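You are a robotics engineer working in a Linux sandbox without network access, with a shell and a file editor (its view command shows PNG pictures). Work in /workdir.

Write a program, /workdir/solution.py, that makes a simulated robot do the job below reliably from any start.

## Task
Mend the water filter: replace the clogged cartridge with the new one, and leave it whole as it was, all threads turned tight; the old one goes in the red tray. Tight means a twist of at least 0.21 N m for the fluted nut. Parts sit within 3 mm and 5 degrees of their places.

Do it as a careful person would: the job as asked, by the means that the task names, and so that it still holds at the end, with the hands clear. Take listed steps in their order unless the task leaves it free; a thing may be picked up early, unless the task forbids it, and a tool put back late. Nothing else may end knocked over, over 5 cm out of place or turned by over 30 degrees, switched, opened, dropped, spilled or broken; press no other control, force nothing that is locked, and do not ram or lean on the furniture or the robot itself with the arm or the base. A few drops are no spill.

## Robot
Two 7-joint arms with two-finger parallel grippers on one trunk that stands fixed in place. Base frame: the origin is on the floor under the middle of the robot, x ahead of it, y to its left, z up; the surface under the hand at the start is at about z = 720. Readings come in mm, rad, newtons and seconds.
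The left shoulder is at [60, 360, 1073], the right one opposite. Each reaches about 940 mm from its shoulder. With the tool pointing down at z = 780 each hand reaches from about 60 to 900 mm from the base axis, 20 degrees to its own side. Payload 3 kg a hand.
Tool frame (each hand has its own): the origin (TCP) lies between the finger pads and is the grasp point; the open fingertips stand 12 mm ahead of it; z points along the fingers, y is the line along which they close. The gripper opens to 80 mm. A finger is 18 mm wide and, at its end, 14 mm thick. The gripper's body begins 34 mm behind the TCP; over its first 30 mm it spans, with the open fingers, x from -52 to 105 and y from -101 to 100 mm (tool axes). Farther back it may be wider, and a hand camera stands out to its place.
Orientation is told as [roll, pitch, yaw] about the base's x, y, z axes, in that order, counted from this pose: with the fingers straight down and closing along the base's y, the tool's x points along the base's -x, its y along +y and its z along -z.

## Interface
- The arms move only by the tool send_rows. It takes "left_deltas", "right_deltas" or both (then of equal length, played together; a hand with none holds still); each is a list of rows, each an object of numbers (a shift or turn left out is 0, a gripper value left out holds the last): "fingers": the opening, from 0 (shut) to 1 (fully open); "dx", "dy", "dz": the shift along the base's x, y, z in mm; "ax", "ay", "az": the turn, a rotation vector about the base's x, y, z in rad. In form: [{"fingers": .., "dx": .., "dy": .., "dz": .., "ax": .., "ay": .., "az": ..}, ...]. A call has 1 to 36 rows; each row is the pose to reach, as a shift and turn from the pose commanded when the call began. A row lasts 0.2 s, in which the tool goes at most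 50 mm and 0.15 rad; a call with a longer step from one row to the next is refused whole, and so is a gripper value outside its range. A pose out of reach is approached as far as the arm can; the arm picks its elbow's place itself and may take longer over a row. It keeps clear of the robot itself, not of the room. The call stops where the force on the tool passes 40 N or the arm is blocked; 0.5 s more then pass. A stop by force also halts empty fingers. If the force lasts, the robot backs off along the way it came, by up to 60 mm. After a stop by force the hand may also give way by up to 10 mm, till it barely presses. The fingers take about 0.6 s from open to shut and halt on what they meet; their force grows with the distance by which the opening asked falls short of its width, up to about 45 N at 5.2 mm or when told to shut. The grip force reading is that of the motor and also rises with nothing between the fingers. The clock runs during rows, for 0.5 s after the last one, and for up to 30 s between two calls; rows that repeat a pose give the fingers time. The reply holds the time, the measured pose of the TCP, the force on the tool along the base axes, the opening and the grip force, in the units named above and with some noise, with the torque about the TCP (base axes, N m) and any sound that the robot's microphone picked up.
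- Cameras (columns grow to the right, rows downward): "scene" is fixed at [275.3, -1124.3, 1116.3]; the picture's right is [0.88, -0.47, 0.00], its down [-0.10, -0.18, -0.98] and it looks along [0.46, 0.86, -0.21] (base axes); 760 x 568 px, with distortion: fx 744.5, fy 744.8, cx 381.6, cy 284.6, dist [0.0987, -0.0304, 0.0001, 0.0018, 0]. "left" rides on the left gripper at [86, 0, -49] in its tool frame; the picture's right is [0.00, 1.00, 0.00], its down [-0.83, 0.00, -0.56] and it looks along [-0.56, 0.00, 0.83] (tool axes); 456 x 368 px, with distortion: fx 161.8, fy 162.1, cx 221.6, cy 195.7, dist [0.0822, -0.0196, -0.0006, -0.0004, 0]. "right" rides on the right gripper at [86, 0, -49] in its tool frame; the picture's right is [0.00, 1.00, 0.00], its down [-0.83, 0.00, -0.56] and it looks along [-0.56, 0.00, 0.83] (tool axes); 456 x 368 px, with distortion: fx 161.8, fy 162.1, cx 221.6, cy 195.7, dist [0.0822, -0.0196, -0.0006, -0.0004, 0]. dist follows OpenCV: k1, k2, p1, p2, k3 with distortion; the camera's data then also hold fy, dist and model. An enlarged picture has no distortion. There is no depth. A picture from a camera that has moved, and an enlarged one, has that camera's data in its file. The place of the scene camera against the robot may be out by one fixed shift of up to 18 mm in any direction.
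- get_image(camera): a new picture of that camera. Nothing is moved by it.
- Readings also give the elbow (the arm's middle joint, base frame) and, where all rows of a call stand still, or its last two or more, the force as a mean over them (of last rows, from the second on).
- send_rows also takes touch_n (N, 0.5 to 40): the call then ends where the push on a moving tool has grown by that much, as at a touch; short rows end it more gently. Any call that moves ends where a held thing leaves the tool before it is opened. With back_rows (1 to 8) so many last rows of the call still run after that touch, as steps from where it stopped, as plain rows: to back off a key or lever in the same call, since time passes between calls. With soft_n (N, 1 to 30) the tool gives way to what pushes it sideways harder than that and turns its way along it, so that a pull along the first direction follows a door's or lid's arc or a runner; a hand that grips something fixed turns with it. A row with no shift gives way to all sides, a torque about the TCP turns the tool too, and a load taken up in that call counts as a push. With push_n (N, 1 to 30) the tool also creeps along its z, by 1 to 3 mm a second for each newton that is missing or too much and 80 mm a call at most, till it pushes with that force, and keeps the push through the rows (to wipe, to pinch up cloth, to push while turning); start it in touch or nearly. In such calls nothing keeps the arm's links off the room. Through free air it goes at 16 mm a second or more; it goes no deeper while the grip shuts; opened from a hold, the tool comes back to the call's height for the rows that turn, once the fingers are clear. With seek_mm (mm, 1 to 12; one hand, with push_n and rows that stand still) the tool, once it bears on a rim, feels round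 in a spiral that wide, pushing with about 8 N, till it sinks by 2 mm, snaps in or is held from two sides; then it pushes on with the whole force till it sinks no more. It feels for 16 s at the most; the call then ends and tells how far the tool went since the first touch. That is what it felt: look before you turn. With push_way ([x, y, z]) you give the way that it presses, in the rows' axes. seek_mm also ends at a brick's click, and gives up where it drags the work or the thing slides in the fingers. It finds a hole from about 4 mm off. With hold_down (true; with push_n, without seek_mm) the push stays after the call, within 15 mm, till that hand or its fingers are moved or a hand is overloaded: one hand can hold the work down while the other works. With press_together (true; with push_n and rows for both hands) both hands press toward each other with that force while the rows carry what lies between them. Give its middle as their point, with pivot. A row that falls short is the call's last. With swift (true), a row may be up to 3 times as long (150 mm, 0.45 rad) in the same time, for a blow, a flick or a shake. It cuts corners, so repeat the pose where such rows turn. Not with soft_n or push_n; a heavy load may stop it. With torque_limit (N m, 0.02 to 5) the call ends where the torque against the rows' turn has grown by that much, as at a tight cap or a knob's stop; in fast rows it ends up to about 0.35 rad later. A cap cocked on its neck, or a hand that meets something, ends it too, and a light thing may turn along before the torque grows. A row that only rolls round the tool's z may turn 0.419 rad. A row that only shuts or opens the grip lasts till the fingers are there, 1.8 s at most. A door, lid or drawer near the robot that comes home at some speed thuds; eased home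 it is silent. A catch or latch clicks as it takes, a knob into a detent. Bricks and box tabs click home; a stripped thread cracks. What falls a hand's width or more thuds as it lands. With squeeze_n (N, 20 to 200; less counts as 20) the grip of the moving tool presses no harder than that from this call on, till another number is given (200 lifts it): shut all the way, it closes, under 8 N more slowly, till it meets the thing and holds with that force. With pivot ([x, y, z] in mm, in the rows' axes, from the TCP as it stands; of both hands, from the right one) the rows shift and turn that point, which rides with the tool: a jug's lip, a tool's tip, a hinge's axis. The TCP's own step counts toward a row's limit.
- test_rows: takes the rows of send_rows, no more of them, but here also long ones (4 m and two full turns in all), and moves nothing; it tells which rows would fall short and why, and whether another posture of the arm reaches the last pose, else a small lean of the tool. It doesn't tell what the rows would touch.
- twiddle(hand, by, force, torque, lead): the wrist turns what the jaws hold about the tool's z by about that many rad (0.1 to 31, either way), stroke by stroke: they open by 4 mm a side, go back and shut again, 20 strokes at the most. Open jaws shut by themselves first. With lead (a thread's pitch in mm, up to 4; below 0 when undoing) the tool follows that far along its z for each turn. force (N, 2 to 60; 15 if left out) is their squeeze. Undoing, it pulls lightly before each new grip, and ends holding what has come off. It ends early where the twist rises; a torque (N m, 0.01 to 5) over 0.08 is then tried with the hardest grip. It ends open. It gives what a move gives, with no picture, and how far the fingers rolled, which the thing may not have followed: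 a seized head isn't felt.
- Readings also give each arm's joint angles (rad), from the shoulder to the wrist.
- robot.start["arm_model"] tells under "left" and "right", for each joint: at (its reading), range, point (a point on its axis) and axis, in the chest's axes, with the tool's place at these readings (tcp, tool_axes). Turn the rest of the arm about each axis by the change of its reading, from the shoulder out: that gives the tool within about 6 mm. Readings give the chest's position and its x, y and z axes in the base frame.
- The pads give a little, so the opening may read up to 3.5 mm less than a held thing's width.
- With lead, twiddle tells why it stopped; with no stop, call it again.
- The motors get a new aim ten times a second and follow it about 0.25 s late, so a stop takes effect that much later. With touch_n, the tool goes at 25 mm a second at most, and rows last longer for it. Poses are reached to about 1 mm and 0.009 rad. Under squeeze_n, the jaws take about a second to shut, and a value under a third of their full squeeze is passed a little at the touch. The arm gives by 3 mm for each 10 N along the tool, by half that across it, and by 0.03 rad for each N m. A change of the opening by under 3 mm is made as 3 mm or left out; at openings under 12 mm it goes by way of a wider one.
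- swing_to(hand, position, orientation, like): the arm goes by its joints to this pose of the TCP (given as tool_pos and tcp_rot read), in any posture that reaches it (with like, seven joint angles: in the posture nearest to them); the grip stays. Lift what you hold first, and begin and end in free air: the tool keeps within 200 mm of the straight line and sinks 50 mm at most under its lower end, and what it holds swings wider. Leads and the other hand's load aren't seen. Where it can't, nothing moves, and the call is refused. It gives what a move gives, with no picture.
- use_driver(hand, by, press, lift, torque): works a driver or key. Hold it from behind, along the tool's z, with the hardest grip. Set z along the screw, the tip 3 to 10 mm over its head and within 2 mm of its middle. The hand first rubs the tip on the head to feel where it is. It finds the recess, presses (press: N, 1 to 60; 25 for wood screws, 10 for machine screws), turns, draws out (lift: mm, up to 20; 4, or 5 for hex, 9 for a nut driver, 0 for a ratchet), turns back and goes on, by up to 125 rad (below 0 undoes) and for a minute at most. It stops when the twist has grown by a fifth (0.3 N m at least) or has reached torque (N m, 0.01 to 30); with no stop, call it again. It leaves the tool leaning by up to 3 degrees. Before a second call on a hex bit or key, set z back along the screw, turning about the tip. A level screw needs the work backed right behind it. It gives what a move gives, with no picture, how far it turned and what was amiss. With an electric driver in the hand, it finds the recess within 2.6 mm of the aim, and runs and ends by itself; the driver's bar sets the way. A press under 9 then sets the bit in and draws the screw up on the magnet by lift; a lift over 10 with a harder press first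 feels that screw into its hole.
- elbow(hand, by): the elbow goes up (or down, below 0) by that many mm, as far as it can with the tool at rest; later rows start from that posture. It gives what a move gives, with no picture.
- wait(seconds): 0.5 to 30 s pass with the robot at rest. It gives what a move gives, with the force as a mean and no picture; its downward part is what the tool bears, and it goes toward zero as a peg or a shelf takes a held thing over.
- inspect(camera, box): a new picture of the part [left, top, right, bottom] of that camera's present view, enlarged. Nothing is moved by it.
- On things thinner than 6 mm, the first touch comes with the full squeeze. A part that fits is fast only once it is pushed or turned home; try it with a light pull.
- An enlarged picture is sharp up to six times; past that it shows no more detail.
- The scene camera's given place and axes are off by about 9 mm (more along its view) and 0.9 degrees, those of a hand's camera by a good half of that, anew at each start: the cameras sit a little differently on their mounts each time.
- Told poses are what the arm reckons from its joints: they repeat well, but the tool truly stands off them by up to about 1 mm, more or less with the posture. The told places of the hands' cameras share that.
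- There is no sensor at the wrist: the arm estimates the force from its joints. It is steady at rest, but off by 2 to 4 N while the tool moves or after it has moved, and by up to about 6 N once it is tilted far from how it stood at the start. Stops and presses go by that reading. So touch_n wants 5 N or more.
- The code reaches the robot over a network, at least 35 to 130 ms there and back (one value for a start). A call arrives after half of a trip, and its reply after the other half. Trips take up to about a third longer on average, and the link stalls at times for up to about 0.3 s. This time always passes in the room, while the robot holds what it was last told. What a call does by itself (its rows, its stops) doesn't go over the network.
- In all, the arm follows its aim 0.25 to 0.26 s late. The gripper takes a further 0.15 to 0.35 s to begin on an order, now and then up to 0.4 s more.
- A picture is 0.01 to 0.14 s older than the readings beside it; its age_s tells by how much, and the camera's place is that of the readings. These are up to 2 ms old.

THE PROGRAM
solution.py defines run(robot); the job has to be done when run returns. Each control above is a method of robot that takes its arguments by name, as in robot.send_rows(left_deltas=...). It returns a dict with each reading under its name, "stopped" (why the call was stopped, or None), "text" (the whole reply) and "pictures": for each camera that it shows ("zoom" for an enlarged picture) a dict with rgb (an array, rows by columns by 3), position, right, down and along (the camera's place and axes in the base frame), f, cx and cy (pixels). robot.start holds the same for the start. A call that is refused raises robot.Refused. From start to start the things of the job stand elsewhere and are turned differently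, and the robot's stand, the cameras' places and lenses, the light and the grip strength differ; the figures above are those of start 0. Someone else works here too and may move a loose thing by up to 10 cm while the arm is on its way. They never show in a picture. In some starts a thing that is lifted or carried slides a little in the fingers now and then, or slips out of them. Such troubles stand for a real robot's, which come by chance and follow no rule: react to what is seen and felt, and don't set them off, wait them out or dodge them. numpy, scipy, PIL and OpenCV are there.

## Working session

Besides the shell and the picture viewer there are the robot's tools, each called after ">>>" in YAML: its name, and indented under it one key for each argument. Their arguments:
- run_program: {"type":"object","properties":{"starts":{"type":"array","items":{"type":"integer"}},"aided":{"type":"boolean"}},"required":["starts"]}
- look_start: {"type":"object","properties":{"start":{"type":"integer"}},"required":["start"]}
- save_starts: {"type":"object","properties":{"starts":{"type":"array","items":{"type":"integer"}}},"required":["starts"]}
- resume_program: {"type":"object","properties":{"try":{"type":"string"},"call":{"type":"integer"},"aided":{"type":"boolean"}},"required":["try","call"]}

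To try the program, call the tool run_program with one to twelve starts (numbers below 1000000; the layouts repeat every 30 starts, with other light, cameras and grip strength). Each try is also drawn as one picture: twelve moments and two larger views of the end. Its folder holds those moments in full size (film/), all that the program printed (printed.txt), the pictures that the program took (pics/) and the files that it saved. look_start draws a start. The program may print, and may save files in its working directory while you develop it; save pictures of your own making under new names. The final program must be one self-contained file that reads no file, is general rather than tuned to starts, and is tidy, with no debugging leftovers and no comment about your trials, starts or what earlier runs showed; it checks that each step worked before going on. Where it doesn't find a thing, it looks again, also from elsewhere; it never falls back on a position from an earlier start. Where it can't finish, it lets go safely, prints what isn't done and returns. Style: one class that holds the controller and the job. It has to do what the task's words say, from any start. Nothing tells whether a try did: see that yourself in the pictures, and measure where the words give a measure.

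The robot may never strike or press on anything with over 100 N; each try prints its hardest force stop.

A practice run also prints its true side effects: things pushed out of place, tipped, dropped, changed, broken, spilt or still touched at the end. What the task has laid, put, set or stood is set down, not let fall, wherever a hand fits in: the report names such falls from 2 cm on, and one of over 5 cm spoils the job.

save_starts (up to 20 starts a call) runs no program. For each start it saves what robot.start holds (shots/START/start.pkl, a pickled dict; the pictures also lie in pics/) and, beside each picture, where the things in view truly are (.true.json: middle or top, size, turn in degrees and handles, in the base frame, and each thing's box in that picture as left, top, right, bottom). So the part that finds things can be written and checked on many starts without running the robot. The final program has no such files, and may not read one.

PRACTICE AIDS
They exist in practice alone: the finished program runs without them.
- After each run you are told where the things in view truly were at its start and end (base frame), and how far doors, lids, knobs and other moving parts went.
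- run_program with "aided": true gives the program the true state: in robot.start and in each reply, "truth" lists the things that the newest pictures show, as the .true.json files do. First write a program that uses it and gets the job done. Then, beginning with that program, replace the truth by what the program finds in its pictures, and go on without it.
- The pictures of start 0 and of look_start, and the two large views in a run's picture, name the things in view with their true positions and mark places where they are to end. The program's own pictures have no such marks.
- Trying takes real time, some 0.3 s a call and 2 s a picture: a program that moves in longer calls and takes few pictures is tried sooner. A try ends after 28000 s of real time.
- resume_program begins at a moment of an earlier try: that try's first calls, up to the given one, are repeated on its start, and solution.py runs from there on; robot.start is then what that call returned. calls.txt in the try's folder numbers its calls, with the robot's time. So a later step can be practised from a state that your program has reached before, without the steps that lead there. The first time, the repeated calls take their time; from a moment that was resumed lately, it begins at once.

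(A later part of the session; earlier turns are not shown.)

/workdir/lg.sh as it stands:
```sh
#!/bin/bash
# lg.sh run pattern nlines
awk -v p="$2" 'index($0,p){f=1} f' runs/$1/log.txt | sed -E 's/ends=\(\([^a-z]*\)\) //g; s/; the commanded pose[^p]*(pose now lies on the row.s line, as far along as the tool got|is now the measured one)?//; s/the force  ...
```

```bash
cd /workdir; sed -n 520,1010p dev/job.py
```

```text
    def known_balls(self, skip):
        """Balls that stand for the rod, what is on it, and the loose parts but one."""
        balls = [balls_along(self.base + np.outer([40, 75, 110, 135, 158], UP), 7),
                 balls_along(self.base + 25 * level(np.radians(np.arange(0, 360, 45))) + 27 * UP, 12)]
        balls += [part_balls(name, self.base + SEATS[name] * UP, UP) for name in self.stack[1:]]
        if skip in CARTRIDGES:
            balls.append(self.base_balls())
        balls += [part_balls(name, part.spot + foot_offset(name, part.axis), part.axis)
                  for name, part in self.parts.items() if name != skip]
        return np.vstack(balls)

    def base_balls(self):
        rim = self.base + 50 * level(np.radians(np.arange(0, 360, 24))) + 12 * UP
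        inlet = self.base + 80 * level(self.spout + INLET_ANGLE) + 11 * UP
        return np.vstack([balls_along(rim, 17), np.r_[inlet, 10], balls_along(spout_points(self.base, self.spout), 7)])

    def in_tray(self, offsets):
        middle, heading = self.tray
        return middle + np.array(offsets) @ level(heading + np.array([0, np.pi / 2]))

    def obstacles(self, skip, at_rod):
        """Balls for all that the arm has to stay clear of. At the rod, that and what is on it don't count."""
        rim = [(x, y) for x in np.linspace(-72, 72, 9) for y in (-52, 52)]
        rim += [(x, y) for x in (-72, 72) for y in np.linspace(-34, 34, 5)]
        known = self.known_balls(skip)
        if at_rod:
            known = known[np.linalg.norm((known[:, :3] - self.base)[:, :2], axis=1) > 1]
        return np.vstack([known, self.base_balls(), balls_along(self.in_tray(rim) + 23 * UP, 8)])

    def margins(self, hand, name, spots, axis, angles, at_rod=False):
        """The reach and room (mm, 30 at most) left to a hand that holds a part at each of the spots."""
        offset, width = grip_point(name, axis, angles[0])
        tcp, opening = beside(hand, spots, offset), opening_for(name, width)
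        outer, inner = np.minimum(arm_posture(hand, tcp, angles[0])[2:],
                                  arm_posture(hand, tcp + (CRUISE - spots[:, 2:]) * UP, angles[0])[2:])
        floor = 15 * (offset[2] - hand_hang(angles, opening))
        margins = np.minimum(np.minimum(3 * (outer - 3), inner), min(floor, 30))
        open_ = margins > 0
        if open_.any():
            room = arm_room(hand, tcp[open_], angles, opening, self.obstacles(name, at_rod)).min(1)
            margins[open_] = np.minimum(margins[open_], room)
        return margins

    def grips(self, name, part):
        """The ways to take a part as it rests, each with the hand's angles at which it can then be set down."""
        settings, on_rod = GRIPS[name], name in self.stack
        for hand in SIDES:
            axis = part.axis @ turn(bearing(hand, part.spot) * UP)
            flat, heading, ways = abs(axis[2]) > 0.9, np.arctan2(axis[1], axis[0]), []
            for pitch in np.radians(settings.rod if on_rod else settings.table if axis[2] > 0.9 else [0, 15, 28]):
                if flat:
                    spins = SIDES[hand] * np.radians(np.arange(-180, 101, 20) if pitch == 0 else [0])
                    ways += [((pitch, spin), [(pitch, end) for end in spins], axis) for spin in spins]
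                    continue
                across = np.arctan2(axis[1], axis[0] * np.cos(pitch) + axis[2] * np.sin(pitch))
                for half in (0, np.pi):
                    start = (pitch, wound(hand, across + half))
                    if abs(start[1] + SIDES[hand] * np.pi / 4) < 2.7:
                        ways.append((start, [start], axis) if pitch else
                                    (start, [(0, wound(hand, half))], axis @ turn(heading * UP)))
            if not flat and abs(heading) < 0.12:
                ways += [((end - swing_up(name, axis), 0), [(end, 0)], UP) for end in np.radians(settings.stood)]
            for start, ends, then in ways:
                margin = self.margins(hand, name, part.spot[None], axis, start, on_rod)[0]
                if margin > 0:
                    yield SimpleNamespace(hand=hand, start=np.array(start), ends=ends, axis=then, margin=margin)

    def final_spots(self, name, site):
        """Where a part may end on the rod or in the tray, and how good each place is."""
        if site == "rod":
            return self.base[None] + SEATS[name] * UP, np.zeros(1)
        shifts = list(itertools.product((-34, -17, 0, 17, 34), (-14, 0, 14)))
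        return self.in_tray(shifts) + TRAY_FLOOR * UP, -0.25 * np.linalg.norm(shifts, axis=1)

    def parking_spots(self, name, axis):
        """Bare places for a part, and how good each is: roomy, near, and out of the cartridges' way."""
        radius, height = size_of(name)
        bare = cv2.morphologyEx(self.bare.astype(np.uint8), cv2.MORPH_CLOSE, np.ones((3, 3)))
        space = 5 * cv2.distanceTransform(np.pad(bare, 1), cv2.DIST_L2, 3)[1:-1, 1:-1][::3, ::3].ravel()
        spots, balls = self.grid[::3, ::3].reshape(-1, 3), self.obstacles(name, False)
        space = np.minimum(space, (np.linalg.norm(spots[:, None, :2] - balls[:, :2], axis=2) - balls[:, 3]).min(1))
        space -= radius if abs(axis[2]) > 0.9 else max(radius, GRIPS[name].balance)
        distance = np.linalg.norm(spots - self.base, axis=1)
        usable = (space > 8) & (distance < 700)
        spots, worth = spots[usable], (0.5 * np.minimum(space, 60) - 0.04 * distance)[usable]
        if name not in CARTRIDGES and self.placed.get("new") != "rod":
            places = [self.base + SEATS["old"] * UP] + [self.parts[n].spot for n in CARTRIDGES if n in self.parts]
            angles, room = np.radians([45, 0]), np.full(len(spots), 30.0)
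            tops = np.c_[spots, np.zeros(len(spots))] + part_balls(name, np.zeros(3), UP)[-1]
            for hand, place in itertools.product(SIDES, places):
                tcp = beside(hand, place[None], grip_point("new", UP, angles[0])[0])
                if arm_posture(hand, tcp, angles[0])[2] > 0:
                    room = np.minimum(room, arm_room(hand, tcp, angles, 62, tops)[0])
            worth += room
        return spots, worth

    def onward(self, hand, name, spots, axis):
        """The margin of the move that would follow if a part were set down at each of the spots."""
        settings, best = GRIPS[name], np.full(len(spots), -1.0)
        if axis[2] > 0.9:
            site = "tray" if name == "old" else "rod"
            for taker, pitch in itertools.product(SIDES, np.radians(settings.table if name == "old" else settings.rod)):
                there = self.margins(taker, name, self.final_spots(name, site)[0], UP, (pitch, 0), site == "rod").max()
                if there > 0:
                    best = np.maximum(best, np.minimum(there, self.margins(taker, name, spots, UP, (pitch, 0))))
        elif abs(axis[1]) < 0.1 and axis[0] > 0.5:
            for pitch in np.radians(settings.stood) - swing_up(name, axis):
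                best = np.maximum(best, self.margins(hand, name, spots, axis, (pitch, 0)))
        return best

    def moves_to(self, name, grip, site, spots, worth, ends):
        """For each of the hand's angles, the best spot at which to put down a part that is held with this grip."""
        usual = np.radians(GRIPS[name].rod[0]) if site == "rod" or name in self.stack else 0
        for end in ends:
            margins = self.margins(grip.hand, name, spots, grip.axis, end, site == "rod")
            if (margins > 0).any():
                strain = 20 * abs(end[0] - usual) + 3 * abs(end[1]) + 3 * abs(grip.start[1])
                merits = np.where(margins > 0, worth + comfort(margins) + comfort(grip.margin) - strain, -np.inf)
                k = merits.argmax()
                yield SimpleNamespace(name=name, grip=grip, site=site, spot=spots[k], angles=np.array(end),
                                      merit=merits[k], margin=min(margins[k], grip.margin))

    def direct_moves(self, name, site, grips):
        """Moves straight to the rod or the tray; an upside-down part goes to the other hand first."""
        for grip in grips:
            if grip.axis[2] < -0.9:
                yield SimpleNamespace(name=name, grip=grip, site="hand", margin=grip.margin,
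                                      merit=comfort(grip.margin) - 20 * grip.start[0])
            elif grip.axis[2] > 0.9:
                ends = [end for end in grip.ends if site == "tray"
                        or (end[1] == 0 and round(np.degrees(end[0])) in GRIPS[name].rod)]
                yield from self.moves_to(name, grip, site, *self.final_spots(name, site), ends)

    def table_moves(self, name, grips):
        """Moves to the table, each with the margin of the move that could follow it."""
        prospects = {}
        for grip in grips:
            key = (grip.hand, *np.round(grip.axis, 2))
            if key not in prospects:
                spots, worth = self.parking_spots(name, grip.axis)
                onward = self.onward(grip.hand, name, spots, grip.axis)
                far = np.maximum(np.hypot(*from_shoulder(grip.hand, spots).T[:2]) - 680, 0)
                prospects[key] = spots, worth - 0.1 * far + np.where(onward > 0, 300 + comfort(onward), 0)
            spots, worth = prospects[key]
            yield from self.moves_to(name, grip, "table", spots, worth + 400 * grip.axis[2], grip.ends)

    def plan(self, name, site):
        """A part's next move: to the site if one grip does that well, else to where the next move gets further."""
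        if self.held:
            grips = [self.held.grip]
        else:
            part = self.parts.get(name) or SimpleNamespace(spot=self.base + SEATS[name] * UP, axis=UP)
            ranked = sorted(self.grips(name, part), key=lambda grip: grip.margin - 3 * abs(grip.start[1]))
            grips = list({(grip.hand, grip.start[0], tuple(grip.ends)): grip for grip in ranked}.values())
        direct = best_of(self.direct_moves(name, site, grips)) if site != "table" else None
        if direct and direct.margin >= 8:
            return direct
        detour = best_of(self.table_moves(name, grips))
        if not detour:
            return direct
        onward = self.onward(detour.grip.hand, name, detour.spot[None], detour.grip.axis)[0]
        if direct:
            return detour if min(detour.margin, onward) > direct.margin + 4 else direct
        standing = name in self.parts and self.parts[name].axis[2] > 0.9
        return None if standing and site != "table" and onward <= 0 else detour

    def plan_clearing(self, name, site):
        """A move of another loose part, the one that keeps the hands from moving this one."""
        for other in [other for other in self.parts if other != name and not self.held]:
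            part = self.parts.pop(other)
            freed = self.plan(name, site)
            self.parts[other] = part
            move = freed and self.plan(other, "table")
            if move:
                return move
        return None

    # ---- Handling ----

    def note_load(self, name, grip, width, foot, axis, planned_axis):
        """Notes where the part sits in the frame of the hand that has just gripped it."""
        position, tool = self.pose(grip.hand)
        self.held = SimpleNamespace(name=name, grip=grip, width=width, foot=(foot - position) @ tool,
                                    axis=axis @ tool, planned_axis=planned_axis)

    def has_load(self):
        return abs(self.gap(self.held.grip.hand) - self.held.width) < 6

    def check_load(self):
        if not self.has_load():
            raise RuntimeError(f"the {LABELS[self.held.name]} is not in the fingers")

    def reach_for(self, name, hand, angles):
        """Looks at a part and brings the open fingers round it. Returns its foot, axis and width."""
        if name in self.stack:
            base = self.view_rod(hand, angles)
            foot = self.sight_on_seat(hand, name)
            if foot is None:
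                foot = self.sight_on_rod(hand, name)
            if foot is None:
                self.stack.remove(name)
                self.lost = name
                raise RuntimeError(f"the {LABELS[name]} is not on the rod")
            part = SimpleNamespace(spot=foot, axis=UP)
            top = max(base[2] + ROD_TOP, self.top_of(name, part))
        else:
            self.sight_part(hand, name, angles)
            part = self.parts[name]
            top = self.top_of(name, part)
        offset, width = grip_point(name, part.axis @ turn(bearing(hand, part.spot) * UP), angles[0])
        tcp = beside(hand, part.spot, offset)
        self.move(hand, np.r_[tcp[:2], max(top + 22, tcp[2] + 10)], angles, 80, opening_for(name, width), within=0.4)
        on_shoulder = name == "cap" and part.axis[2] > 0.9
        if self.feel_down(hand, tcp, 4 * on_shoulder, speed=12 if on_shoulder else 25) > 2:
            raise RuntimeError(f"the hand met something over the {LABELS[name]}")
        if on_shoulder:
            self.move(hand, np.r_[tcp[:2], self.pose(hand)[0][2] + 1], speed=10)
        return part.spot + foot_offset(name, part.axis), part.axis, width

    def take(self, name, grip):
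        """Grips a part, unscrewing it if need be, and lifts it clear."""
        hand = grip.hand
        foot, axis, width = self.reach_for(name, hand, grip.start)
        offset = foot - self.pose(hand)[0]
        self.placed.pop(name, None)
        if name == "nut" and name in self.stack:
            self.unscrew(hand)
        else:
            self.set_fingers(hand, 0, squeeze_n=30)
        position = self.pose(hand)[0]
        self.note_load(name, grip, width, position + offset, axis, axis @ tool_at(hand, position, grip.start))
        self.parts.pop(name, None)
        if name in self.stack:
            self.stack.remove(name)
            self.above_rod = 0.0
        self.check_load()
        self.rise(hand, position[2] + 10, speed=15)
        self.rise(hand, self.cruise_height(hand, grip.start), speed=70)
        self.check_load()

    def unscrew(self, hand):
        for _ in range(5):
            reply = self.call("twiddle", hand=hand, by=-31, force=25, torque=1.0, lead=-THREAD_PITCH)
            if "come off" in (reply["stopped"] or ""):
                return
        raise RuntimeError("the nut did not come off")

    def run_down(self, hand):
        """Turns the nut down its thread until it bears on the housing."""
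        self.reach_for("nut", hand, np.zeros(2))
        for _ in range(4):
            if self.call("twiddle", hand=hand, by=31, force=20, torque=0.18, lead=THREAD_PITCH)["stopped"]:
                return self.let_go(hand, opening_for("nut", GRIPS["nut"].width), self.base[2] + ROD_TOP + 10)
        raise RuntimeError("the nut did not run down its thread")

    def tighten(self, hand):
        """Gives the nut its last twist, bearing down on it so that the filter doesn't turn along."""
        rows = [{"az": -0.02 * k} for k in range(1, 37)]
        for _ in range(4):
            self.reach_for("nut", hand, np.zeros(2))
            self.set_fingers(hand, 0, squeeze_n=200)
            self.call("send_rows", **{f"{hand}_deltas": [{"dz": -1.5, "az": -0.005}, {"dz": -3.0, "az": -0.01}]})
            stopped = self.call("send_rows", **{f"{hand}_deltas": rows}, torque_limit=TIGHTENING_TORQUE)["stopped"]
            self.let_go(hand, opening_for("nut", GRIPS["nut"].width), self.base[2] + ROD_TOP + 5)
            if "torque" in (stopped or ""):
                return
        raise RuntimeError("the nut did not become tight")

    def hand_over(self, move):
        """Turns an upside-down part over: the other hand takes it from the far side, with its fingers crosswise."""
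        giver = move.grip.hand
        taker = next(hand for hand in SIDES if hand != giver)
        for hand in (giver, taker):
            self.park(hand)
        homes = {hand: (*self.pose(hand), self.reading[f"{hand}_joint angles"]) for hand in (taker, giver)}
        try:
            for hand, (spin, joints) in FACING.items():
                tool = turn([-SIDES[hand] * np.pi / 2, 0, 0]) @ attitude(0.0, 0.0, spin)
                if hand == giver:
                    tool = tool @ turn(np.cross(self.held.axis, UP))
                self.swing(hand, HANDOVER + [0, 45 * SIDES[hand], 0], tool, joints)
            self.pass_load(giver, taker)
        finally:
            for hand, home in homes.items():
                if not self.carries(hand):
                    self.set_fingers(hand, 70)
                self.glide(hand, self.pose(hand)[0] + [0, 60 * SIDES[hand], 0], speed=50)
                self.swing(hand, *home)
        self.check_load()

    def pass_load(self, giver, taker):
        """With the hands face to face, the taker closes on the part before the giver lets go."""
        self.check_load()
        (position, tool), name = self.pose(giver), self.held.name
        foot, axis = position + tool @ self.held.foot, tool @ self.held.axis
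        offset, width = grip_point(name, UP, 0.0)
        goal = foot + offset[2] * axis
        self.move(taker, goal + 25 * axis, speed=50, opening=opening_for(name, width), within=0.5)
        self.glide(taker, goal - 4 * (name == "cap") * axis, speed=10, touch_n=6)
        if (self.pose(taker)[0] - goal) @ axis > 2:
            raise RuntimeError(f"the {taker} hand met something at the {LABELS[name]}")
        self.set_fingers(taker, 0, squeeze_n=30)
        if abs(self.gap(taker) - width) > 6:
            raise RuntimeError(f"the {taker} hand did not get hold of the {LABELS[name]}")
        self.set_fingers(giver, 70)
        grip = SimpleNamespace(hand=taker, start=np.zeros(2), ends=[(0.0, 0.0)], axis=UP, margin=30)
        self.note_load(name, grip, width, foot, axis, -UP)

    def let_go(self, hand, opening, top):
        """Opens the fingers and draws them up past the height top."""
        self.set_fingers(hand, opening)
        self.held = None
        self.rise(hand, top + 22, speed=50)

    def set_down(self, move):
        """Sets the held part down on the table or in the tray."""
        name, hand, spot = move.name, move.grip.hand, move.spot
        over = beside(hand, spot, grip_point(name, move.grip.axis, move.angles[0])[0]) + 45 * UP
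        self.travel(hand, over, move.angles)
        self.check_load()
        if move.site == "tray":
            pic, ring = self.look(hand), spot + 28 * level(np.radians(np.arange(0, 360, 10)))
            if (colour_at(pic, "red", ring)[in_view(pic, ring)] < 0.5).sum() > 0.3 * len(ring):
                raise RuntimeError("the tray is not where it was")
        self.gauge_load()
        position = self.pose(hand)[0]
        tool = self.tool_for(hand, position, move.angles)
        tcp = np.r_[position[:2], spot[2] + depth_below(name, tool @ self.held.axis) - tool[2] @ self.held.foot]
        self.move(hand, tcp + 12 * UP, move.angles, speed=50)
        height = self.feel_down(hand, tcp, 7)
        self.check_load()
        if height > 8:
            raise RuntimeError(f"something is in the way of the {LABELS[name]}")
        self.note(name, tcp + tool @ self.held.foot, turn(bearing(hand, position) * UP) @ move.grip.axis)
        self.let_go(hand, opening_for(name, self.held.width), self.top_of(name, self.parts[name]))
        self.sight_part(hand, name, move.angles)

    def slide_down(self, hand, goal):
        """Lowers a part along the rod; where it catches, it feels for the way on. Returns whether it got there."""
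        for force in (7, 12, 20):
            self.glide(hand, goal - 4 * UP, speed=15, touch_n=force)
            self.check_load()
            if self.pose(hand)[0][2] > goal[2] + 2:
                self.call("send_rows", **{f"{hand}_deltas": [{}] * 2}, push_n=8, seek_mm=3, push_way=[0, 0, -1])
            position = self.pose(hand)[0]
            if position[2] < goal[2] + 2:
                return True
            goal = np.r_[position[:2], goal[2]]
        return False

    def thread_on(self, move):
        """Lowers the held part over the rod onto its seat; the nut is screwed on."""
        name, hand, angles = move.name, move.grip.hand, move.angles
        seat = THREAD_START if name == "nut" else SEATS[name]
        for _ in range(3):
            aside = beside(hand, self.base, (-10 - 50 * np.sin(angles[0]), -65 * SIDES[hand], 0))
            self.travel(hand, np.r_[aside[:2], self.cruise_height(hand, angles)], angles)
            self.check_load()
            base = self.sight_base(hand)
            self.gauge_load()
            tcp = base + seat * UP - self.tool_for(hand, base, angles) @ self.held.foot
            entry = tcp + (ROD_TOP - seat) * UP
            self.move(hand, entry + 13 * UP, angles, speed=100)
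            self.move(hand, entry + 8 * UP, angles, speed=30, within=0.3)
            if self.slide_down(hand, tcp):
                break
            self.rise(hand, entry[2] + 13, speed=30)
        else:
            raise RuntimeError(f"the {LABELS[name]} does not go over the rod")
        self.stack.append(name)
        self.let_go(hand, opening_for(name, self.held.width), base[2] + ROD_TOP + 10)
        if name == "nut":
            self.run_down(hand)
            self.tighten(hand)
        base = self.view_rod(hand, angles)
        foot = self.sight_on_seat(hand, name)
        if foot is None or abs(foot[2] - base[2] - SEATS[name]) > 2.2:
            raise RuntimeError(f"the {LABELS[name]} is not on its seat")

    # ---- The job ----

    def get_clear(self):
        """After a setback: keeps a part that is still held, opens empty fingers, and lifts the hand."""
        hand = self.working
        if self.held and not self.has_load():
            self.lost, self.held = self.held.name, None
            self.above_rod = min(size_of(self.lost)[1], 85)
        if hand:
            if not self.carries(hand):
                self.set_fingers(hand, min(80, max(self.gap(hand) + 10, 50)))
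            self.rise(hand, self.cruise_height(hand, self.angles(hand)), speed=50)

    def take_stock(self):
        """Checks the filter and every loose part that has a known place."""
        if self.lost:
            self.search_rod(self.lost)
            self.lost = None
        with contextlib.suppress(RuntimeError):
            self.find_base()
        for name, part in list(self.parts.items()):
            hand = self.nearer_hand(part.spot)
            if np.hypot(*from_shoulder(hand, part.spot)[:2]) < 880:
                with contextlib.suppress(RuntimeError):
                    self.sight_part(hand, name, np.zeros(2), close=False)
            if name not in self.parts:
                self.placed.pop(name, None)

    def advance(self, name, site):
        """One move that brings a part nearer to the rod, the table or the tray."""
        if self.held and self.held.name != name:
            name, site = self.held.name, "table"
        missing = [other for other in LABELS if other not in self.stack + list(self.parts) and not self.held]
        for other in missing:
            if not self.search_table(other) and other == name:
                raise RuntimeError(f"the {LABELS[name]} was not found")
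        move = self.plan(name, site) or self.plan_clearing(name, site)
        if not move:
            raise RuntimeError(f"no hand can move the {LABELS[name]}")
        if not self.held:
            self.take(move.name, move.grip)
        {"rod": self.thread_on, "hand": self.hand_over}.get(move.site, self.set_down)(move)
        if abs(move.grip.axis[2]) > 0.9:
            self.placed[move.name] = move.site

    def prepare(self):
        """Finds the filter and the tray, and calibrates both hand cameras on the filter."""
        self.find_base()
        for hand in sorted(SIDES, key=lambda hand: hand != self.working):
            if not self.mount_errors[hand].any():
                self.calibrate(hand)
        for view in OVERVIEWS:
            if self.tray is None:
                self.overview(view)
        if self.tray is None:
            raise RuntimeError("the red tray was not found")

    def persist(self, step, attempts):
        """Carries out a step; after a setback it takes stock and tries again."""
        for attempt in range(attempts):
            try:
                if attempt:
                    self.get_clear()
                    self.take_stock()
                return step()
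            except RuntimeError as setback:
                last = setback
        raise last

    def bring(self, name, site):
        for _ in range(8):
            if self.placed.get(name) == site:
                return
            self.advance(name, site)
        raise RuntimeError(f"the {LABELS[name]} does not get to the {site}")

    def check_tray(self):
        """Looks whether the old cartridge still stands in the tray, and puts it there again if not."""
        self.take_stock()
        if "old" not in self.parts or not self.over_tray(self.parts["old"].spot, 15):
            self.placed.pop("old", None)
        self.bring("old", "tray")

    def withdraw(self):
        """Sets down what is still held and draws the hand back."""
        with contextlib.suppress(RuntimeError):
            self.get_clear()
            self.persist(lambda: self.held and self.advance(self.held.name, "table"), 4)
        with contextlib.suppress(RuntimeError):
            if self.working:
                self.park(self.working)

    def mend(self):
        try:
            self.persist(self.prepare, 3)
            for name, site in STEPS:
                self.persist(lambda: self.bring(name, site), 8)
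            self.persist(self.check_tray, 3)
        except RuntimeError as setback:
            undone = [f"{LABELS[name]} to the {site}" for name, site in STEPS
                      if site != "table" and self.placed.get(name) != site]
            print(f"Stopped: {setback}. Not done: {', '.join(undone) or 'the last check'}.")
        self.withdraw()


def run(robot):
    FilterRepair(robot).mend()
```

```bash
cd /workdir; cat dev/debug.py dev/hook.py dev/pk.py dev/show.py dev/plan_test.py
```

```text
import pickle as _pickle, time as _time, traceback as _tb
np.set_printoptions(precision=1, suppress=True, linewidth=200)
_LOG = open("log.txt", "w", buffering=1)
_S = SimpleNamespace(job=None, n=0, truth={})
_NAMES = {"nut": "fluted nut", "cap": "sealing cap", "housing": "clear filter housing", "old": "clogged cartridge", "new": "new cartridge"}


def _log(*a):
    print(f"[{_S.job.reading.get('clock', 0):.0f}s #{_S.n}]" if _S.job else "", *a, file=_LOG)


def _short(v):
    if isinstance(v, SimpleNamespace):
        return "{" + " ".join(f"{k}={_short(x)}" for k, x in vars(v).items() if k not in ("rgb", "tone", "edges", "clear", "colours", "ends")) + "}"
    if isinstance(v, (float, np.floating)):
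        return f"{v:.2f}"
    if isinstance(v, np.ndarray) and v.size <= 6:
        return "[" + " ".join(f"{x:.2f}" if abs(x) < 4 else f"{x:.1f}" for x in v.ravel()) + "]"
    if isinstance(v, np.ndarray):
        return f"<{v.shape}>"
    if isinstance(v, (list, tuple)):
        return "(" + ",".join(_short(x) for x in v[:8]) + ")"
    return str(v)


def _wrap(name):
    f = getattr(FilterRepair, name, None)
    if f is None:
        return

    def g(self, *a, **k):
        quiet = name in ("plan", "feel_down", "gauge_load", "slide_down")
        if not quiet:
            _log(name, _short(a))
        try:
            r = f(self, *a, **k)
        except RuntimeError as e:
            if not getattr(e, "seen", 0):
                e.seen = 1
                _log("!!", name, e)
                _S.said = getattr(_S, "said", []) + [str(e)[:40]]
                if _S.said.count(str(e)[:40]) <= 2:
                    print(f"#{_S.n} {name}: {'LEFT TOOL' if 'left the tool' in str(e) else str(e)[:130]}")
            raise
        if quiet:
            _log(name, _short(a[1:] if name == "candidates" else a), "->", _short(r), _short(self.held) if name == "gauge_load" else "")
        return r
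    setattr(FilterRepair, name, g)


for _n in ("take", "set_down", "thread_on", "plan", "search_rod", "search_table", "calibrate", "feel_down", "gauge_load", "bring", "identify", "tighten", "take_stock", "find_base", "get_clear", "sight_part", "withdraw", "slide_down", "hand_over", "pass_load", "plan_clearing", "check_tray", "swing"):
    _wrap(_n)
_call = FilterRepair.call


def _dbg_call(self, control, **k):
    _S.job = self
    r = _call(self, control, **k)
    _S.n += 1
    for t in r.get("truth") or []:
        if "centre" in t and control in ("inspect", "get_image"):
            old = _S.truth.get(t["name"])
            new = (t["centre"], t["tilt"], t["yaw"])
            if old is None or np.abs(np.subtract(old[0], new[0])).max() > 0.5 or abs(old[1] - new[1]) > 0.5 or abs(old[2] - new[2]) > 2:
                _log("   truth", t["name"], *new)
            _S.truth[t["name"]] = new
    h = k.get("hand") or ("left" if "left_deltas" in k else "right")
    if control == "twiddle" or r.get("stopped") or "seek_mm" in k:
        _log("  ", control, {a: b for a, b in k.items() if "deltas" not in a}, "STOP", r.get("stopped"), "pos", r[h + "_tool_pos"], "F", r[h + "_ft_force"], "T", r[h + "_ft_torque"], "gap", r[h + "_finger_gap"],
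             [l for l in r["text"].split("\n") if l.startswith(("fingers rolled", "strokes", "sound", "micro", "heard"))])
    extra = [l for l in r["text"].split("\n") if not l.strip().startswith(("left", "right", "clock", "chest", "stop", "fingers rolled", "strokes")) and not l.startswith("stops so far")]
    if extra and control not in ("inspect", "get_image"):
        _log("   text", extra)
    if control == "send_rows":
        q = r[h + "_joint angles"]
        if abs(abs(q[4]) - 1.7) > 0.25 and abs(q[4]) > 0.5 or q[5] < -0.56 or abs(q[2]) > 0.6:
            _log("   posture", h, q, r[h + "_tool_pos"], r[h + "_elbow"])
    return r


FilterRepair.call = _dbg_call
_fit, _solve, _look = fit_shape, solve_mount, FilterRepair.look


def _dbg_look(self, *a, **k):
    pic = _look(self, *a, **k)
    pic.n = _S.n
    _pickle.dump({k: v for k, v in vars(pic).items() if k not in ("tone", "edges", "clear")} | {"truth": dict(_S.truth)}, open(f"p{_S.n:03d}.pkl", "wb"))
    return pic


FilterRepair.look = _dbg_look


def fit_shape(pic, shape, foot, axis, shift, *a, **k):
    r = _fit(pic, shape, foot, axis, shift, *a, **k)
    if shift[0] != 25:
        what = [n for n, s in SHAPES.items() if s is shape] or ["stack"]
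        _log(f"   fit p{pic.n:03d}", what[-1], "foot", _short(r.foot), "d", _short(r.foot - foot), f"lean {np.degrees(np.arccos(min(1, r.axis[2]))):.1f} score {r.score:.2f}")
        im = cv2.resize(pic.rgb[..., ::-1], None, fx=1.5, fy=1.5, interpolation=cv2.INTER_CUBIC)
        if r.score > 0:
            P, S, o, c, _ = edge_terms(pic, shape, r.foot, r.axis, 0.6)
            for u, oo, cc in zip(project(pic, P), o, c):
                cv2.circle(im, tuple(int(x) for x in (u + .5) * 1.5), 1, (0, 255, 0) if cc > .015 and abs(oo) < .4 else (0, 0, 255), -1)
        cv2.putText(im, f"{what[-1]} {r.score:.2f}", (4, 40), 0, 0.7, (0, 255, 255), 2)
        cv2.imwrite(f"f{pic.n:03d}.jpg", im)
    return r


def solve_mount(pics, shape, foot):
    r = _solve(pics, shape, foot)
    _log("   mount", _short(r[0][:3]), _short(np.degrees(r[0][3:])), "foot", _short(r[1]), _short(r[2]))
    return r


_run = run


def run(robot):
    try:
        _run(robot)
    except Exception:
        _log(_tb.format_exc())
        print(_tb.format_exc()[-300:])
    _log("END")
    import os
    _log(os.getcwd())


import os as _os, random as _random
_START = int(_os.getcwd().split("start")[-1])
_R = _random.Random(_START * 7 + _SEED)
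_inner = FilterRepair.call
_count = {}
_made = []


def _hook_call(self, control, **k):
    key = next((a for a in k if a.endswith("_deltas")), None)
    if control == "send_rows" and self.held and key.startswith(self.held.grip.hand) and "touch_n" not in k:
        rows = k[key]
        last = rows[-1]
        if np.linalg.norm([last.get(a, 0) for a in ("dx", "dy", "dz")]) > 30 and self.has_load():
            tag = (self.held.name, "on" if self.placed.get("old") == "tray" else "off")
            _count[tag] = _count.get(tag, 0) + 1
            spec = _DROPS.get(_START, {}).get(tag)
            if _START not in _DROPS and len(_made) < _MAX and _R.random() < _RATE:
                spec = (_count[tag], _R.random())
            if spec and spec[0] == _count[tag]:
                _made.append(1)
                n = max(1, int(spec[1] * len(rows)))
                rows = [dict(r) for r in rows[:n + 2]]
                rows[max(0, n - 2)]["fingers"] = min(1, (self.held.width + 12) / 80)
                rows += [dict(rows[-1], fingers=min(1, (self.held.width + 12) / 80))] * 2
                _inner(self, control, **{key: rows[:36]})
                r = _inner(self, control, **{key: [{"fingers": 0.0}] * 2})
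                _log("   FORCED DROP", tag, spec, r[key[:-7] + "_tool_pos"], r[key[:-7] + "_finger_gap"])
                print("forced", tag)
                r = dict(r, stopped="the held thing left the tool")
                return r
    return _inner(self, control, **k)


FilterRepair.call = _hook_call
_gauge = FilterRepair.gauge_load


def _hook_gauge(self):
    _gauge(self)
    bias = _BIAS.get(_START)
    if bias and self.placed.get("old") == "tray":
        self.held.foot = self.held.foot + np.array([bias[0], bias[1], 0]) @ self.pose(self.held.grip.hand)[1]


FilterRepair.gauge_load = _hook_gauge
import sys,pickle,glob,json,time,numpy as np,cv2
sys.path[:0]=['/workdir','/workdir/dev']
from types import SimpleNamespace as NS
from mont import mont
G={}; exec(open('/workdir/dev/vis.py').read()+open('/workdir/dev/job.py').read(),G); V=NS(**G)
np.set_printoptions(precision=1,suppress=True,linewidth=200)
def load(f):
    d=pickle.load(open(f,'rb'))
    raw=dict(rgb=d['rgb'],f=d['f'],cx=d['centre'][0],cy=d['centre'][1],position=d['eye'],right=d['axes'][0],down=d['axes'][1],along=d['axes'][2])
    p=V.make_picture(raw,d['tcp'],d['tool'],d['boxes'],np.zeros(6)); p.truth=d['truth']; return p
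def colours(p):
    m=V.colour_maps(p); im=np.zeros(p.rgb.shape,np.float32)
    for k,c in dict(table=(90,90,90),pale=(255,255,255),black=(0,255,0),blue=(255,80,0),brown=(0,160,255),red=(0,0,255)).items(): im+=m[k][...,None]*np.array(c)
    return np.clip(im,0,255).astype(np.uint8)*(p.clear>0)[...,None]
from pk import *
# show.py out run:n run:n ...   (prefix f for the overlay)
ims=[]
for a in sys.argv[2:]:
    r,n=a.split(':')
    if n[0]=='f': im=cv2.imread(f'/workdir/runs/{r}/f{int(n[1:]):03d}.jpg')
    else:
        d=pickle.load(open(f'/workdir/runs/{r}/p{int(n):03d}.pkl','rb')); im=cv2.resize(d['rgb'][...,::-1],None,fx=1.5,fy=1.5,interpolation=cv2.INTER_CUBIC)
        im=np.ascontiguousarray(im); cv2.putText(im,a[4:],(4,20),0,0.6,(0,255,255),1)
    ims.append(cv2.resize(im,(684,552)))
while len(ims)%3 and len(ims)>3: ims.append(ims[0]*0)
rows=[np.hstack(ims[i:i+3]) for i in range(0,len(ims),3)]
im=np.vstack(rows); 
cv2.imwrite(sys.argv[1],cv2.resize(im,None,fx=.85,fy=.85,interpolation=cv2.INTER_AREA))
from pk import *
from kin import truth
from scipy.spatial.transform import Rotation as Rot
def startpics(s):
    d=pickle.load(open(f'/workdir/shots/{s}/start.pkl','rb')); o=[]
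    for h in('left','right'):
        p=dict(d['pictures'][h]); K=np.array([[p['f'],0,p['cx']],[0,p['fy'],p['cy']],[0,0,1]]); K2=K.copy(); K2[1,1]=p['f']
        p['rgb']=cv2.undistort(p['rgb'],K,p['dist'],None,K2)
        o.append(V.make_picture(p,np.array(d[h+'_tool_pos']),Rot.from_euler('xyz',d[h+'_tcp_rot']).as_matrix()@V.FINGERS_DOWN,V.hand_boxes(80),np.zeros(6)))
    return o
def world(s):
    T=truth(s); j=V.FilterRepair.__new__(V.FilterRepair)
    j.grid=V.table_grid(V.WORK_CENTRE,V.WORK_HALF,5); j.pics=startpics(s)
    j.bare=np.any([(V.colour_at(p,'table',j.grid)>.5)&V.in_view(p,j.grid) for p in j.pics],axis=0)
    f=lambda n,k='centre':np.r_[T[n][k][:2],720.]
    j.base=f('fluted nut'); j.spout=np.radians(T['fluted nut']['yaw']+40); j.tray=(f('scrap','top'),np.radians(T['scrap']['yaw']))
    j.stack=['base','old','cap','housing','nut']; j.parts={'new':NS(spot=f('new cartridge'),axis=V.UP)}; j.held=None; j.placed={}; j.above_rod=0
    return j
def step(j,name,site,out):
    for _ in range(6):
        m=j.plan(name,site)
        if not m: raise RuntimeError('none '+name)
        g=m.grip
        j.stack=[n for n in j.stack if n!=name]; j.parts.pop(name,None)
        if m.site=='rod': j.stack.append(name)
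        else: j.parts[name]=NS(spot=m.spot,axis=V.turn(V.bearing(g.hand,m.spot)*V.UP)@g.axis)
        mm=j.margins(g.hand,name,m.spot[None],g.axis,m.angles,m.site=='rod')[0]
        d=np.degrees(np.r_[g.start,m.angles]).round().astype(int)
        out.append(f"{name[:3]}>{m.site[:2]}:{g.hand[0].upper()}{d[0]}"+(f"s{d[1]}" if d[1] else '')+(f">{d[2]}" if d[2]!=d[0] else '')+(f"e{d[3]}" if d[3] else '')+(f"m{min(g.margin,mm):.0f}" if min(g.margin,mm)<20 else ''))
        if g.axis[2]>.9:
            j.placed[name]=m.site
            if m.site==site: return
    raise RuntimeError('loop')
if __name__=='__main__':
  for s in range(30):
    j=world(s); out=[]; t=time.time(); feet=j.grid.reshape(-1,3)
    sc=np.max([V.disc_score(p,feet) for p in j.pics],axis=0); far=np.linalg.norm(feet-j.base,axis=1)>60
    out.append(f"disc {sc[~far].max():.2f}/{sc[far].max():.2f} {np.linalg.norm(feet[(sc*~far).argmax()]-j.base):.0f}")
    try:
      for name,site in V.STEPS: step(j,name,site,out)
    except RuntimeError as e: out.append('FAIL '+str(e))
    print(s,' '.join(out),round(time.time()-t,1),flush=True)
```

```bash
cd /workdir; for s in 37 30; do echo "=== $s"; grep -n "!!\|FORCED" runs/016_start$s/log.txt | cut -c1-200 | head -20; done; ./lg.sh 016_start37 "bring (new" 70 220
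```

```text
=== 37
97:[446s #153] !! take the new cartridge is not in the fingers
129:[511s #191] !! bring no hand can move the new cartridge
148:[544s #214] !! bring no hand can move the new cartridge
167:[578s #238] !! bring no hand can move the new cartridge
186:[612s #262] !! bring no hand can move the new cartridge
205:[646s #286] !! bring no hand can move the new cartridge
224:[680s #310] !! bring no hand can move the new cartridge
243:[714s #334] !! bring no hand can move the new cartridge
=== 30
50:[327s #81]    FORCED DROP ('housing', 'off') (2, 0.8832193532825058) [673.8, -100.2, 1022.0] 0.0
51:[327s #81] !! set_down a move of the right hand failed (the held thing left the tool)
134:[520s #187]    FORCED DROP ('new', 'on') (2, 0.707738268565327) [673.5, 25.9, 975.2] 0.0
135:[520s #187] !! thread_on a move of the left hand failed (the held thing left the tool)
167:[583s #225] !! bring no hand can move the new cartridge
186:[632s #251] !! bring no hand can move the new cartridge
205:[678s #277] !! bring no hand can move the new cartridge
227:[723s #303] !! bring no hand can move the new cartridge
249:[768s #329] !! bring no hand can move the new cartridge
274:[813s #355] !! bring no hand can move the new cartridge
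302:[860s #381] !! bring no hand can move the new cartridge
[425s #145] bring (new,rod)
[425s #145] plan (new,rod) -> {name=new site=rod spot=[730.5 -59.7 748.0] angles=[0.79 0.00] merit=146.11 margin=16.11} 
[425s #145] take (new,{hand=left start=[0.79 0.00] margin=16.11})
[425s #145] sight_part (left,new,[0.79 0.00])
[438s #150]    fit p150 new foot [910.9 71.8 719.9] d [0.44 -0.29 -0.48] lean 0.0 score 0.94
[443s #152] feel_down (left,[906.6 73.3 796.7],0) -> 0.19 
[446s #153] !! take the new cartridge is not in the fingers
[446s #153] get_clear ()
[453s #155] take_stock ()
[453s #155] search_rod (new)
[460s #158]    truth new cartridge [942.0, 27.0, 762.0] 0 148.0
[460s #158]    fit p158 stack foot [721.6 -63.2 745.0] d [-8.9 -3.52 -69.0] lean 0.0 score 0.23
[460s #158]    fit p158 stack foot [723.0 -62.4 747.6] d [1.45 0.86 2.66] lean 3.0 score 0.28
[460s #158] find_base ()
[474s #167] sight_part (right,nut,[0.00 0.00])
[477s #170]    fit p170 nut foot [599.5 -115.0 718.7] d [0.20 0.56 -0.66] lean 0.0 score 0.84
[477s #170] sight_part (right,housing,[0.00 0.00])
[480s #173]    fit p173 housing foot [569.6 -235.8 719.5] d [0.07 0.11 0.05] lean 0.0 score 0.83
[480s #173] sight_part (left,cap,[0.00 0.00])
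[487s #177]    fit p177 cap foot [600.2 5.1 719.7] d [0.05 -0.19 0.06] lean 0.0 score 0.92
[487s #177] sight_part (right,old,[0.00 0.00])
[495s #181]    fit p181 new foot [703.0 -345.5 724.2] d [-0.08 0.07 0.51] lean 0.0 score 0.90
[495s #181] bring (new,rod)
[495s #181] search_table (new)
[504s #187] identify (new,[969.3 11.9 745.0])
[511s #191]    fit p191 new foot [941.4 26.5 720.4] d [-5.3 1.84 0.40] lean 0.0 score 0.88
[511s #191]    fit p191 new foot [959.9 66.2 741.4] d [0.34 6.1 -0.88] lean 90.5 score 0.09
[511s #191]    fit p191 new foot [930.6 38.3 742.0] d [-8.7 -10.2 -0.35] lean 90.9 score 0.10
[511s #191]    fit p191 new foot [928.1 32.5 742.0] d [0.40 4.2 -0.27] lean 91.3 score 0.30
[511s #191]    fit p191 new foot [941.8 -5.3 744.2] d [14.1 -10.3 1.87] lean 88.4 score 0.13
[511s #191]    fit p191 new foot [950.5 -10.7 742.0] d [11.1 4.4 -0.35] lean 91.0 score 0.11
[511s #191]    fit p191 new foot [948.7 -39.6 743.1] d [-10.8 -12.8 0.77] lean 90.0 score 0.39
[511s #191] plan (new,rod) -> None 
[511s #191] plan_clearing (new,rod)
[511s #191] plan (new,rod) -> None 
[511s #191] plan (new,rod) -> None 
[511s #191] plan (new,rod) -> None 
[511s #191] plan (new,rod) -> None 
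[511s #191] !! bring no hand can move the new cartridge
[511s #191] get_clear ()
[513s #192] take_stock ()
[513s #192] find_base ()
[523s #200] sight_part (right,nut,[0.00 0.00])
[526s #203]    fit p203 nut foot [599.9 -114.9 718.5] d [0.36 0.04 -0.16] lean 0.0 score 0.83
[526s #203] sight_part (right,housing,[0.00 0.00])
[529s #206]    fit p206 housing foot [569.8 -235.8 719.7] d [0.15 0.00 0.11] lean 0.0 score 0.82
[529s #206] sight_part (left,cap,[0.00 0.00])
[536s #210]    fit p210 cap foot [600.2 5.2 719.4] d [0.07 0.10 -0.36] lean 0.0 score 0.90
[536s #210] sight_part (right,old,[0.00 0.00])
[544s #214]    fit p214 new foot [703.1 -345.5 724.0] d [0.03 0.02 -0.19] lean 0.0 score 0.90
[544s #214] bring (new,rod)
[544s #214] plan (new,rod) -> None 
[544s #214] plan_clearing (new,rod)
[544s #214] plan (new,rod) -> None 
[544s #214] plan (new,rod) -> None 
[544s #214] plan (new,rod) -> None 
[544s #214] plan (new,rod) -> None 
[544s #214] !! bring no hand can move the new cartridge
[544s #214] get_clear ()
[545s #215] take_stock ()
[545s #215] find_base ()
[557s #224] sight_part (right,nut,[0.00 0.00])
[560s #227]    fit p227 nut foot [600.1 -115.0 718.0] d [0.27 -0.08 -0.48] lean 0.0 score 0.85
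[560s #227] sight_part (right,housing,[0.00 0.00])
[563s #230]    fit p230 housing foot [569.9 -235.8 719.5] d [0.09 -0.05 -0.18] lean 0.0 score 0.82
[563s #230] sight_part (left,cap,[0.00 0.00])
[570s #234]    fit p234 cap foot [600.2 5.3 719.2] d [-0.07 0.14 -0.18] lean 0.0 score 0.89
[570s #234] sight_part (right,old,[0.00 0.00])
[578s #238]    fit p238 new foot [702.8 -345.4 724.1] d [-0.23 0.09 0.12] lean 0.0 score 0.90
[578s #238] bring (new,rod)
```

```bash
cd /workdir; ls runs | awk -F_ '{print $1}' | sort | uniq -c | tr '\n' ' '; echo; for f in runs/*/log.txt; do grep -H "STOP.*left the tool" $f | sed -E 's/runs\///; s/\/log.txt//; s/send_rows \{[^}]*\} STOP//; s/; the commanded.*pos \[/ pos [/; s/ F \[.*//' | cut -c1-170; done; ls runs/016_start37
```

```text
      1 003       1 004       1 005       1 006       1 007       1 008       1 009      12 010       8 011       1 012      10 013      10 014      12 015      12 016 
011_start0:[316s #77]     stopped in row 5 (right hand): the held thing left the tool pos [741.0, 67.0, 919.1]
011_start13:[344s #104]     stopped in row 3 (right hand): the held thing left the tool pos [615.4, 35.4, 866.4]
011_start22:[471s #164]     stopped in row 7 (left hand): the held thing left the tool pos [791.2, -82.9, 872.1]
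013_start13:[334s #103]     stopped in row 5 (right hand): the held thing left the tool pos [614.8, 35.1, 828.3]
013_start22:[313s #78]     stopped in row 4 (left hand): the held thing left the tool pos [805.1, 203.2, 928.8]
014_start16:[468s #173]     stopped in row 9 (left hand): the held thing left the tool pos [619.6, 348.6, 860.3]
014_start16:[724s #346]     stopped in row 3 (left hand): the held thing left the tool pos [614.4, 350.3, 880.9]
015_start12:[386s #125]     stopped in row 2 (right hand): the held thing left the tool pos [690.2, -295.2, 987.3]
015_start12:[449s #166]     stopped in row 5 (right hand): the held thing left the tool pos [688.2, -294.9, 904.7]
015_start3:[360s #106]     stopped in row 1 (right hand): the held thing left the tool pos [600.9, 34.7, 753.6]
015_start3:[780s #328]     stopped in row 5 (right hand): the held thing left the tool pos [614.6, -69.5, 806.6]
015_start4:[442s #140]     stopped in row 6 (left hand): the held thing left the tool pos [774.9, 349.6, 882.0]
016_start23:[300s #64]     stopped in row 7 (right hand): the held thing left the tool pos [584.7, 19.8, 797.1]
016_start3:[352s #103]     stopped in row 4 (right hand): the held thing left the tool pos [599.7, 34.9, 850.2]
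016_start8:[672s #279]     stopped in row 12 (right hand): the held thing left the tool pos [628.7, -265.0, 999.8]
016_start8:[872s #373]     stopped in row 9 (left hand): the held thing left the tool pos [774.7, -42.9, 939.8]
calls.txt
f058.jpg
f061.jpg
f062.jpg
f075.jpg
f081.jpg
f084.jpg
f085.jpg
f095.jpg
f101.jpg
f105.jpg
f106.jpg
f117.jpg
f123.jpg
f127.jpg
f128.jpg
f139.jpg
f145.jpg
f150.jpg
f158.jpg
f170.jpg
f173.jpg
f177.jpg
f181.jpg
f191.jpg
f203.jpg
f206.jpg
f210.jpg
f214.jpg
f227.jpg
f230.jpg
f234.jpg
f238.jpg
f251.jpg
f254.jpg
f258.jpg
f262.jpg
f275.jpg
f278.jpg
f282.jpg
f286.jpg
f299.jpg
f302.jpg
f306.jpg
f310.jpg
f323.jpg
f326.jpg
f330.jpg
f334.jpg
film
film.png
log.txt
p004.pkl
p007.pkl
p009.pkl
p011.pkl
p014.pkl
p016.pkl
p019.pkl
p021.pkl
p022.pkl
p024.pkl
p026.pkl
p028.pkl
p030.pkl
p033.pkl
p035.pkl
p038.pkl
p040.pkl
p042.pkl
p044.pkl
p047.pkl
p049.pkl
p051.pkl
p054.pkl
p057.pkl
p058.pkl
p061.pkl
p062.pkl
p075.pkl
p081.pkl
p084.pkl
p085.pkl
p095.pkl
p101.pkl
p105.pkl
p106.pkl
p117.pkl
p123.pkl
p127.pkl
p128.pkl
p138.pkl
p139.pkl
p145.pkl
p150.pkl
p158.pkl
p161.pkl
p164.pkl
p166.pkl
p167.pkl
p170.pkl
p173.pkl
p177.pkl
p181.pkl
p184.pkl
p187.pkl
p190.pkl
p191.pkl
p194.pkl
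p197.pkl
p199.pkl
p200.pkl
p203.pkl
p206.pkl
p210.pkl
p214.pkl
p218.pkl
p221.pkl
p223.pkl
p224.pkl
p227.pkl
p230.pkl
p234.pkl
p238.pkl
p242.pkl
p245.pkl
p247.pkl
p248.pkl
p251.pkl
p254.pkl
p258.pkl
p262.pkl
p266.pkl
p269.pkl
p271.pkl
p272.pkl
p275.pkl
p278.pkl
p282.pkl
p286.pkl
p290.pkl
p293.pkl
p295.pkl
p296.pkl
p299.pkl
p302.pkl
p306.pkl
p310.pkl
p314.pkl
p317.pkl
p319.pkl
p320.pkl
p323.pkl
p326.pkl
p330.pkl
p334.pkl
pics
printed.txt
solution.py
```

```bash
cd /workdir; for s in 32 35 23; do echo "=== $s"; grep -n "!!\|FORCED" runs/016_start$s/log.txt | cut -c1-160 | head -5; done; ./lg.sh 016_start32 "FORCED DROP ('new" 40 160 | grep -v "lean 9\|lean 8"; ./lg.sh 016_start35 "FORCED DROP ('new" 40 160| grep -v "lean 9\|lean 8"
```

```text
=== 32
95:[457s #146]    FORCED DROP ('new', 'on') (2, 0.008527872097116918) [815.8, 123.7, 974.3] 0.0
96:[457s #146] !! set_down a move of the left hand failed (the held thing left the tool)
141:[555s #207] !! bring the new cartridge was not found
182:[646s #264] !! bring the new cartridge was not found
223:[736s #321] !! bring the new cartridge was not found
=== 35
63:[356s #98]    FORCED DROP ('cap', 'off') (1, 0.440653534057592) [733.7, 176.5, 907.6] 0.0
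64:[356s #98] !! take a move of the left hand failed (the held thing left the tool)
116:[480s #171]    FORCED DROP ('new', 'on') (2, 0.6884631136032956) [677.3, 99.5, 974.5] 0.0
117:[480s #171] !! set_down a move of the left hand failed (the held thing left the tool)
179:[599s #243] !! bring the new cartridge was not found
=== 23
38:[300s #64] !! set_down a move of the right hand failed (stopped in row 7 (right hand): the held thing left the tool; the commanded pose is now the measured o
115:[441s #139]    FORCED DROP ('housing', 'off') (2, 0.1) [687.4, -15.8, 1020.9] 0.0
116:[441s #139] !! set_down a move of the right hand failed (the held thing left the tool)
131:[469s #158] !! sight_part the fluted nut is not where it was
181:[496s #175] !! bring no hand can move the housing
[457s #146]    FORCED DROP ('new', 'on') (2, 0.008527872097116918) [815.8, 123.7, 974.3] 0.0
[457s #146] !! set_down a move of the left hand failed (the held thing left the tool)
[457s #146] get_clear ()
[460s #148] take_stock ()
[460s #148] search_rod (new)
[462s #150]    truth new cartridge [710.0, 170.0, 758.0] 115 -171.0
[462s #150]    fit p150 stack foot [693.2 249.5 746.0] d [-6.6 2.53 -68.0] lean 0.0 score 0.28
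[462s #150]    fit p150 stack foot [692.6 249.6 749.0] d [-0.62 0.05 3.01] lean 1.1 score 0.28
[462s #150] find_base ()
[474s #159] sight_part (left,nut,[0.00 0.00])
[478s #162]    fit p162 nut foot [570.9 304.2 719.2] d [0.69 -0.01 -0.83] lean 0.0 score 0.83
[478s #162] sight_part (left,housing,[0.00 0.00])
[481s #165]    fit p165 housing foot [704.5 409.3 720.3] d [0.21 -0.21 0.04] lean 0.0 score 0.75
[481s #165] sight_part (left,cap,[0.00 0.00])
[485s #168]    fit p168 cap foot [570.1 184.9 719.6] d [0.39 -0.27 -0.49] lean 0.0 score 0.92
[485s #168] sight_part (right,old,[0.00 0.00])
[493s #172]    fit p172 new foot [832.6 -208.0 724.6] d [0.23 0.13 0.17] lean 0.0 score 0.87
[493s #172] bring (new,rod)
[493s #172] search_table (new)
[504s #178] identify (new,[729.2 172.4 745.0])
[510s #182]    fit p182 new foot [711.0 172.6 717.6] d [-6.7 0.38 -2.38] lean 0.0 score 0.19
[510s #182] identify (new,[707.7 135.2 745.0])
[513s #185]    fit p185 new foot [730.6 196.0 720.2] d [-0.25 11.2 0.16] lean 0.0 score 0.10
[513s #185] identify (new,[614.7 584.0 745.0])
[530s #192] identify (new,[470.7 127.6 745.0])
[537s #195] identify (new,[711.3 153.0 745.0])
[540s #198]    fit p198 new foot [715.1 185.5 718.0] d [-8.6 5.2 -1.97] lean 0.0 score 0.15
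[480s #171]    FORCED DROP ('new', 'on') (2, 0.6884631136032956) [677.3, 99.5, 974.5] 0.0
[480s #171] !! set_down a move of the left hand failed (the held thing left the tool)
[480s #171] get_clear ()
[483s #173] take_stock ()
[483s #173] search_rod (new)
[485s #175]    truth new cartridge [751.0, 135.0, 798.0] 23 0.0
[485s #175]    fit p175 stack foot [726.1 180.5 750.2] d [-8.0 4.2 -63.8] lean 0.0 score 0.29
[485s #175]    fit p175 stack foot [725.9 179.6 751.3] d [-0.22 -0.94 1.08] lean 2.0 score 0.25
[485s #175] find_base ()
[497s #184] sight_part (left,nut,[0.00 0.00])
[501s #187]    fit p187 nut foot [631.2 274.9 719.4] d [0.07 -0.00 -0.19] lean 0.0 score 0.83
[501s #187] sight_part (left,housing,[0.00 0.00])
[503s #190]    fit p190 housing foot [644.9 379.6 720.9] d [0.17 0.10 -0.10] lean 0.0 score 0.77
[503s #190] sight_part (left,cap,[0.00 0.00])
[507s #193]    fit p193 cap foot [585.9 169.7 720.5] d [0.26 -0.05 -0.31] lean 0.0 score 0.95
[507s #193] sight_part (right,old,[0.00 0.00])
[514s #197]    fit p197 new foot [775.8 -172.7 724.2] d [0.49 0.57 -0.97] lean 0.0 score 0.82
[514s #197] bring (new,rod)
[514s #197] search_table (new)
[525s #203] identify (new,[810.4 109.7 745.0])
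[531s #207]    fit p207 new foot [782.4 118.6 717.7] d [-8.7 0.45 -2.26] lean 0.0 score 0.12
[531s #208]    fit p208 new foot [765.4 112.1 719.3] d [12.8 14.6 -0.68] lean 0.0 score 0.17
[531s #208] identify (new,[817.6 247.6 745.0])
[536s #210] identify (new,[935.8 701.1 745.0])
[540s #212] identify (new,[896.0 -208.6 745.0])
[562s #221] identify (new,[466.4 120.3 745.0])
[568s #224] identify (new,[801.8 131.5 745.0])
[572s #227]    fit p227 new foot [800.1 104.1 720.2] d [8.7 -9.3 0.20] lean 0.0 score 0.11
```

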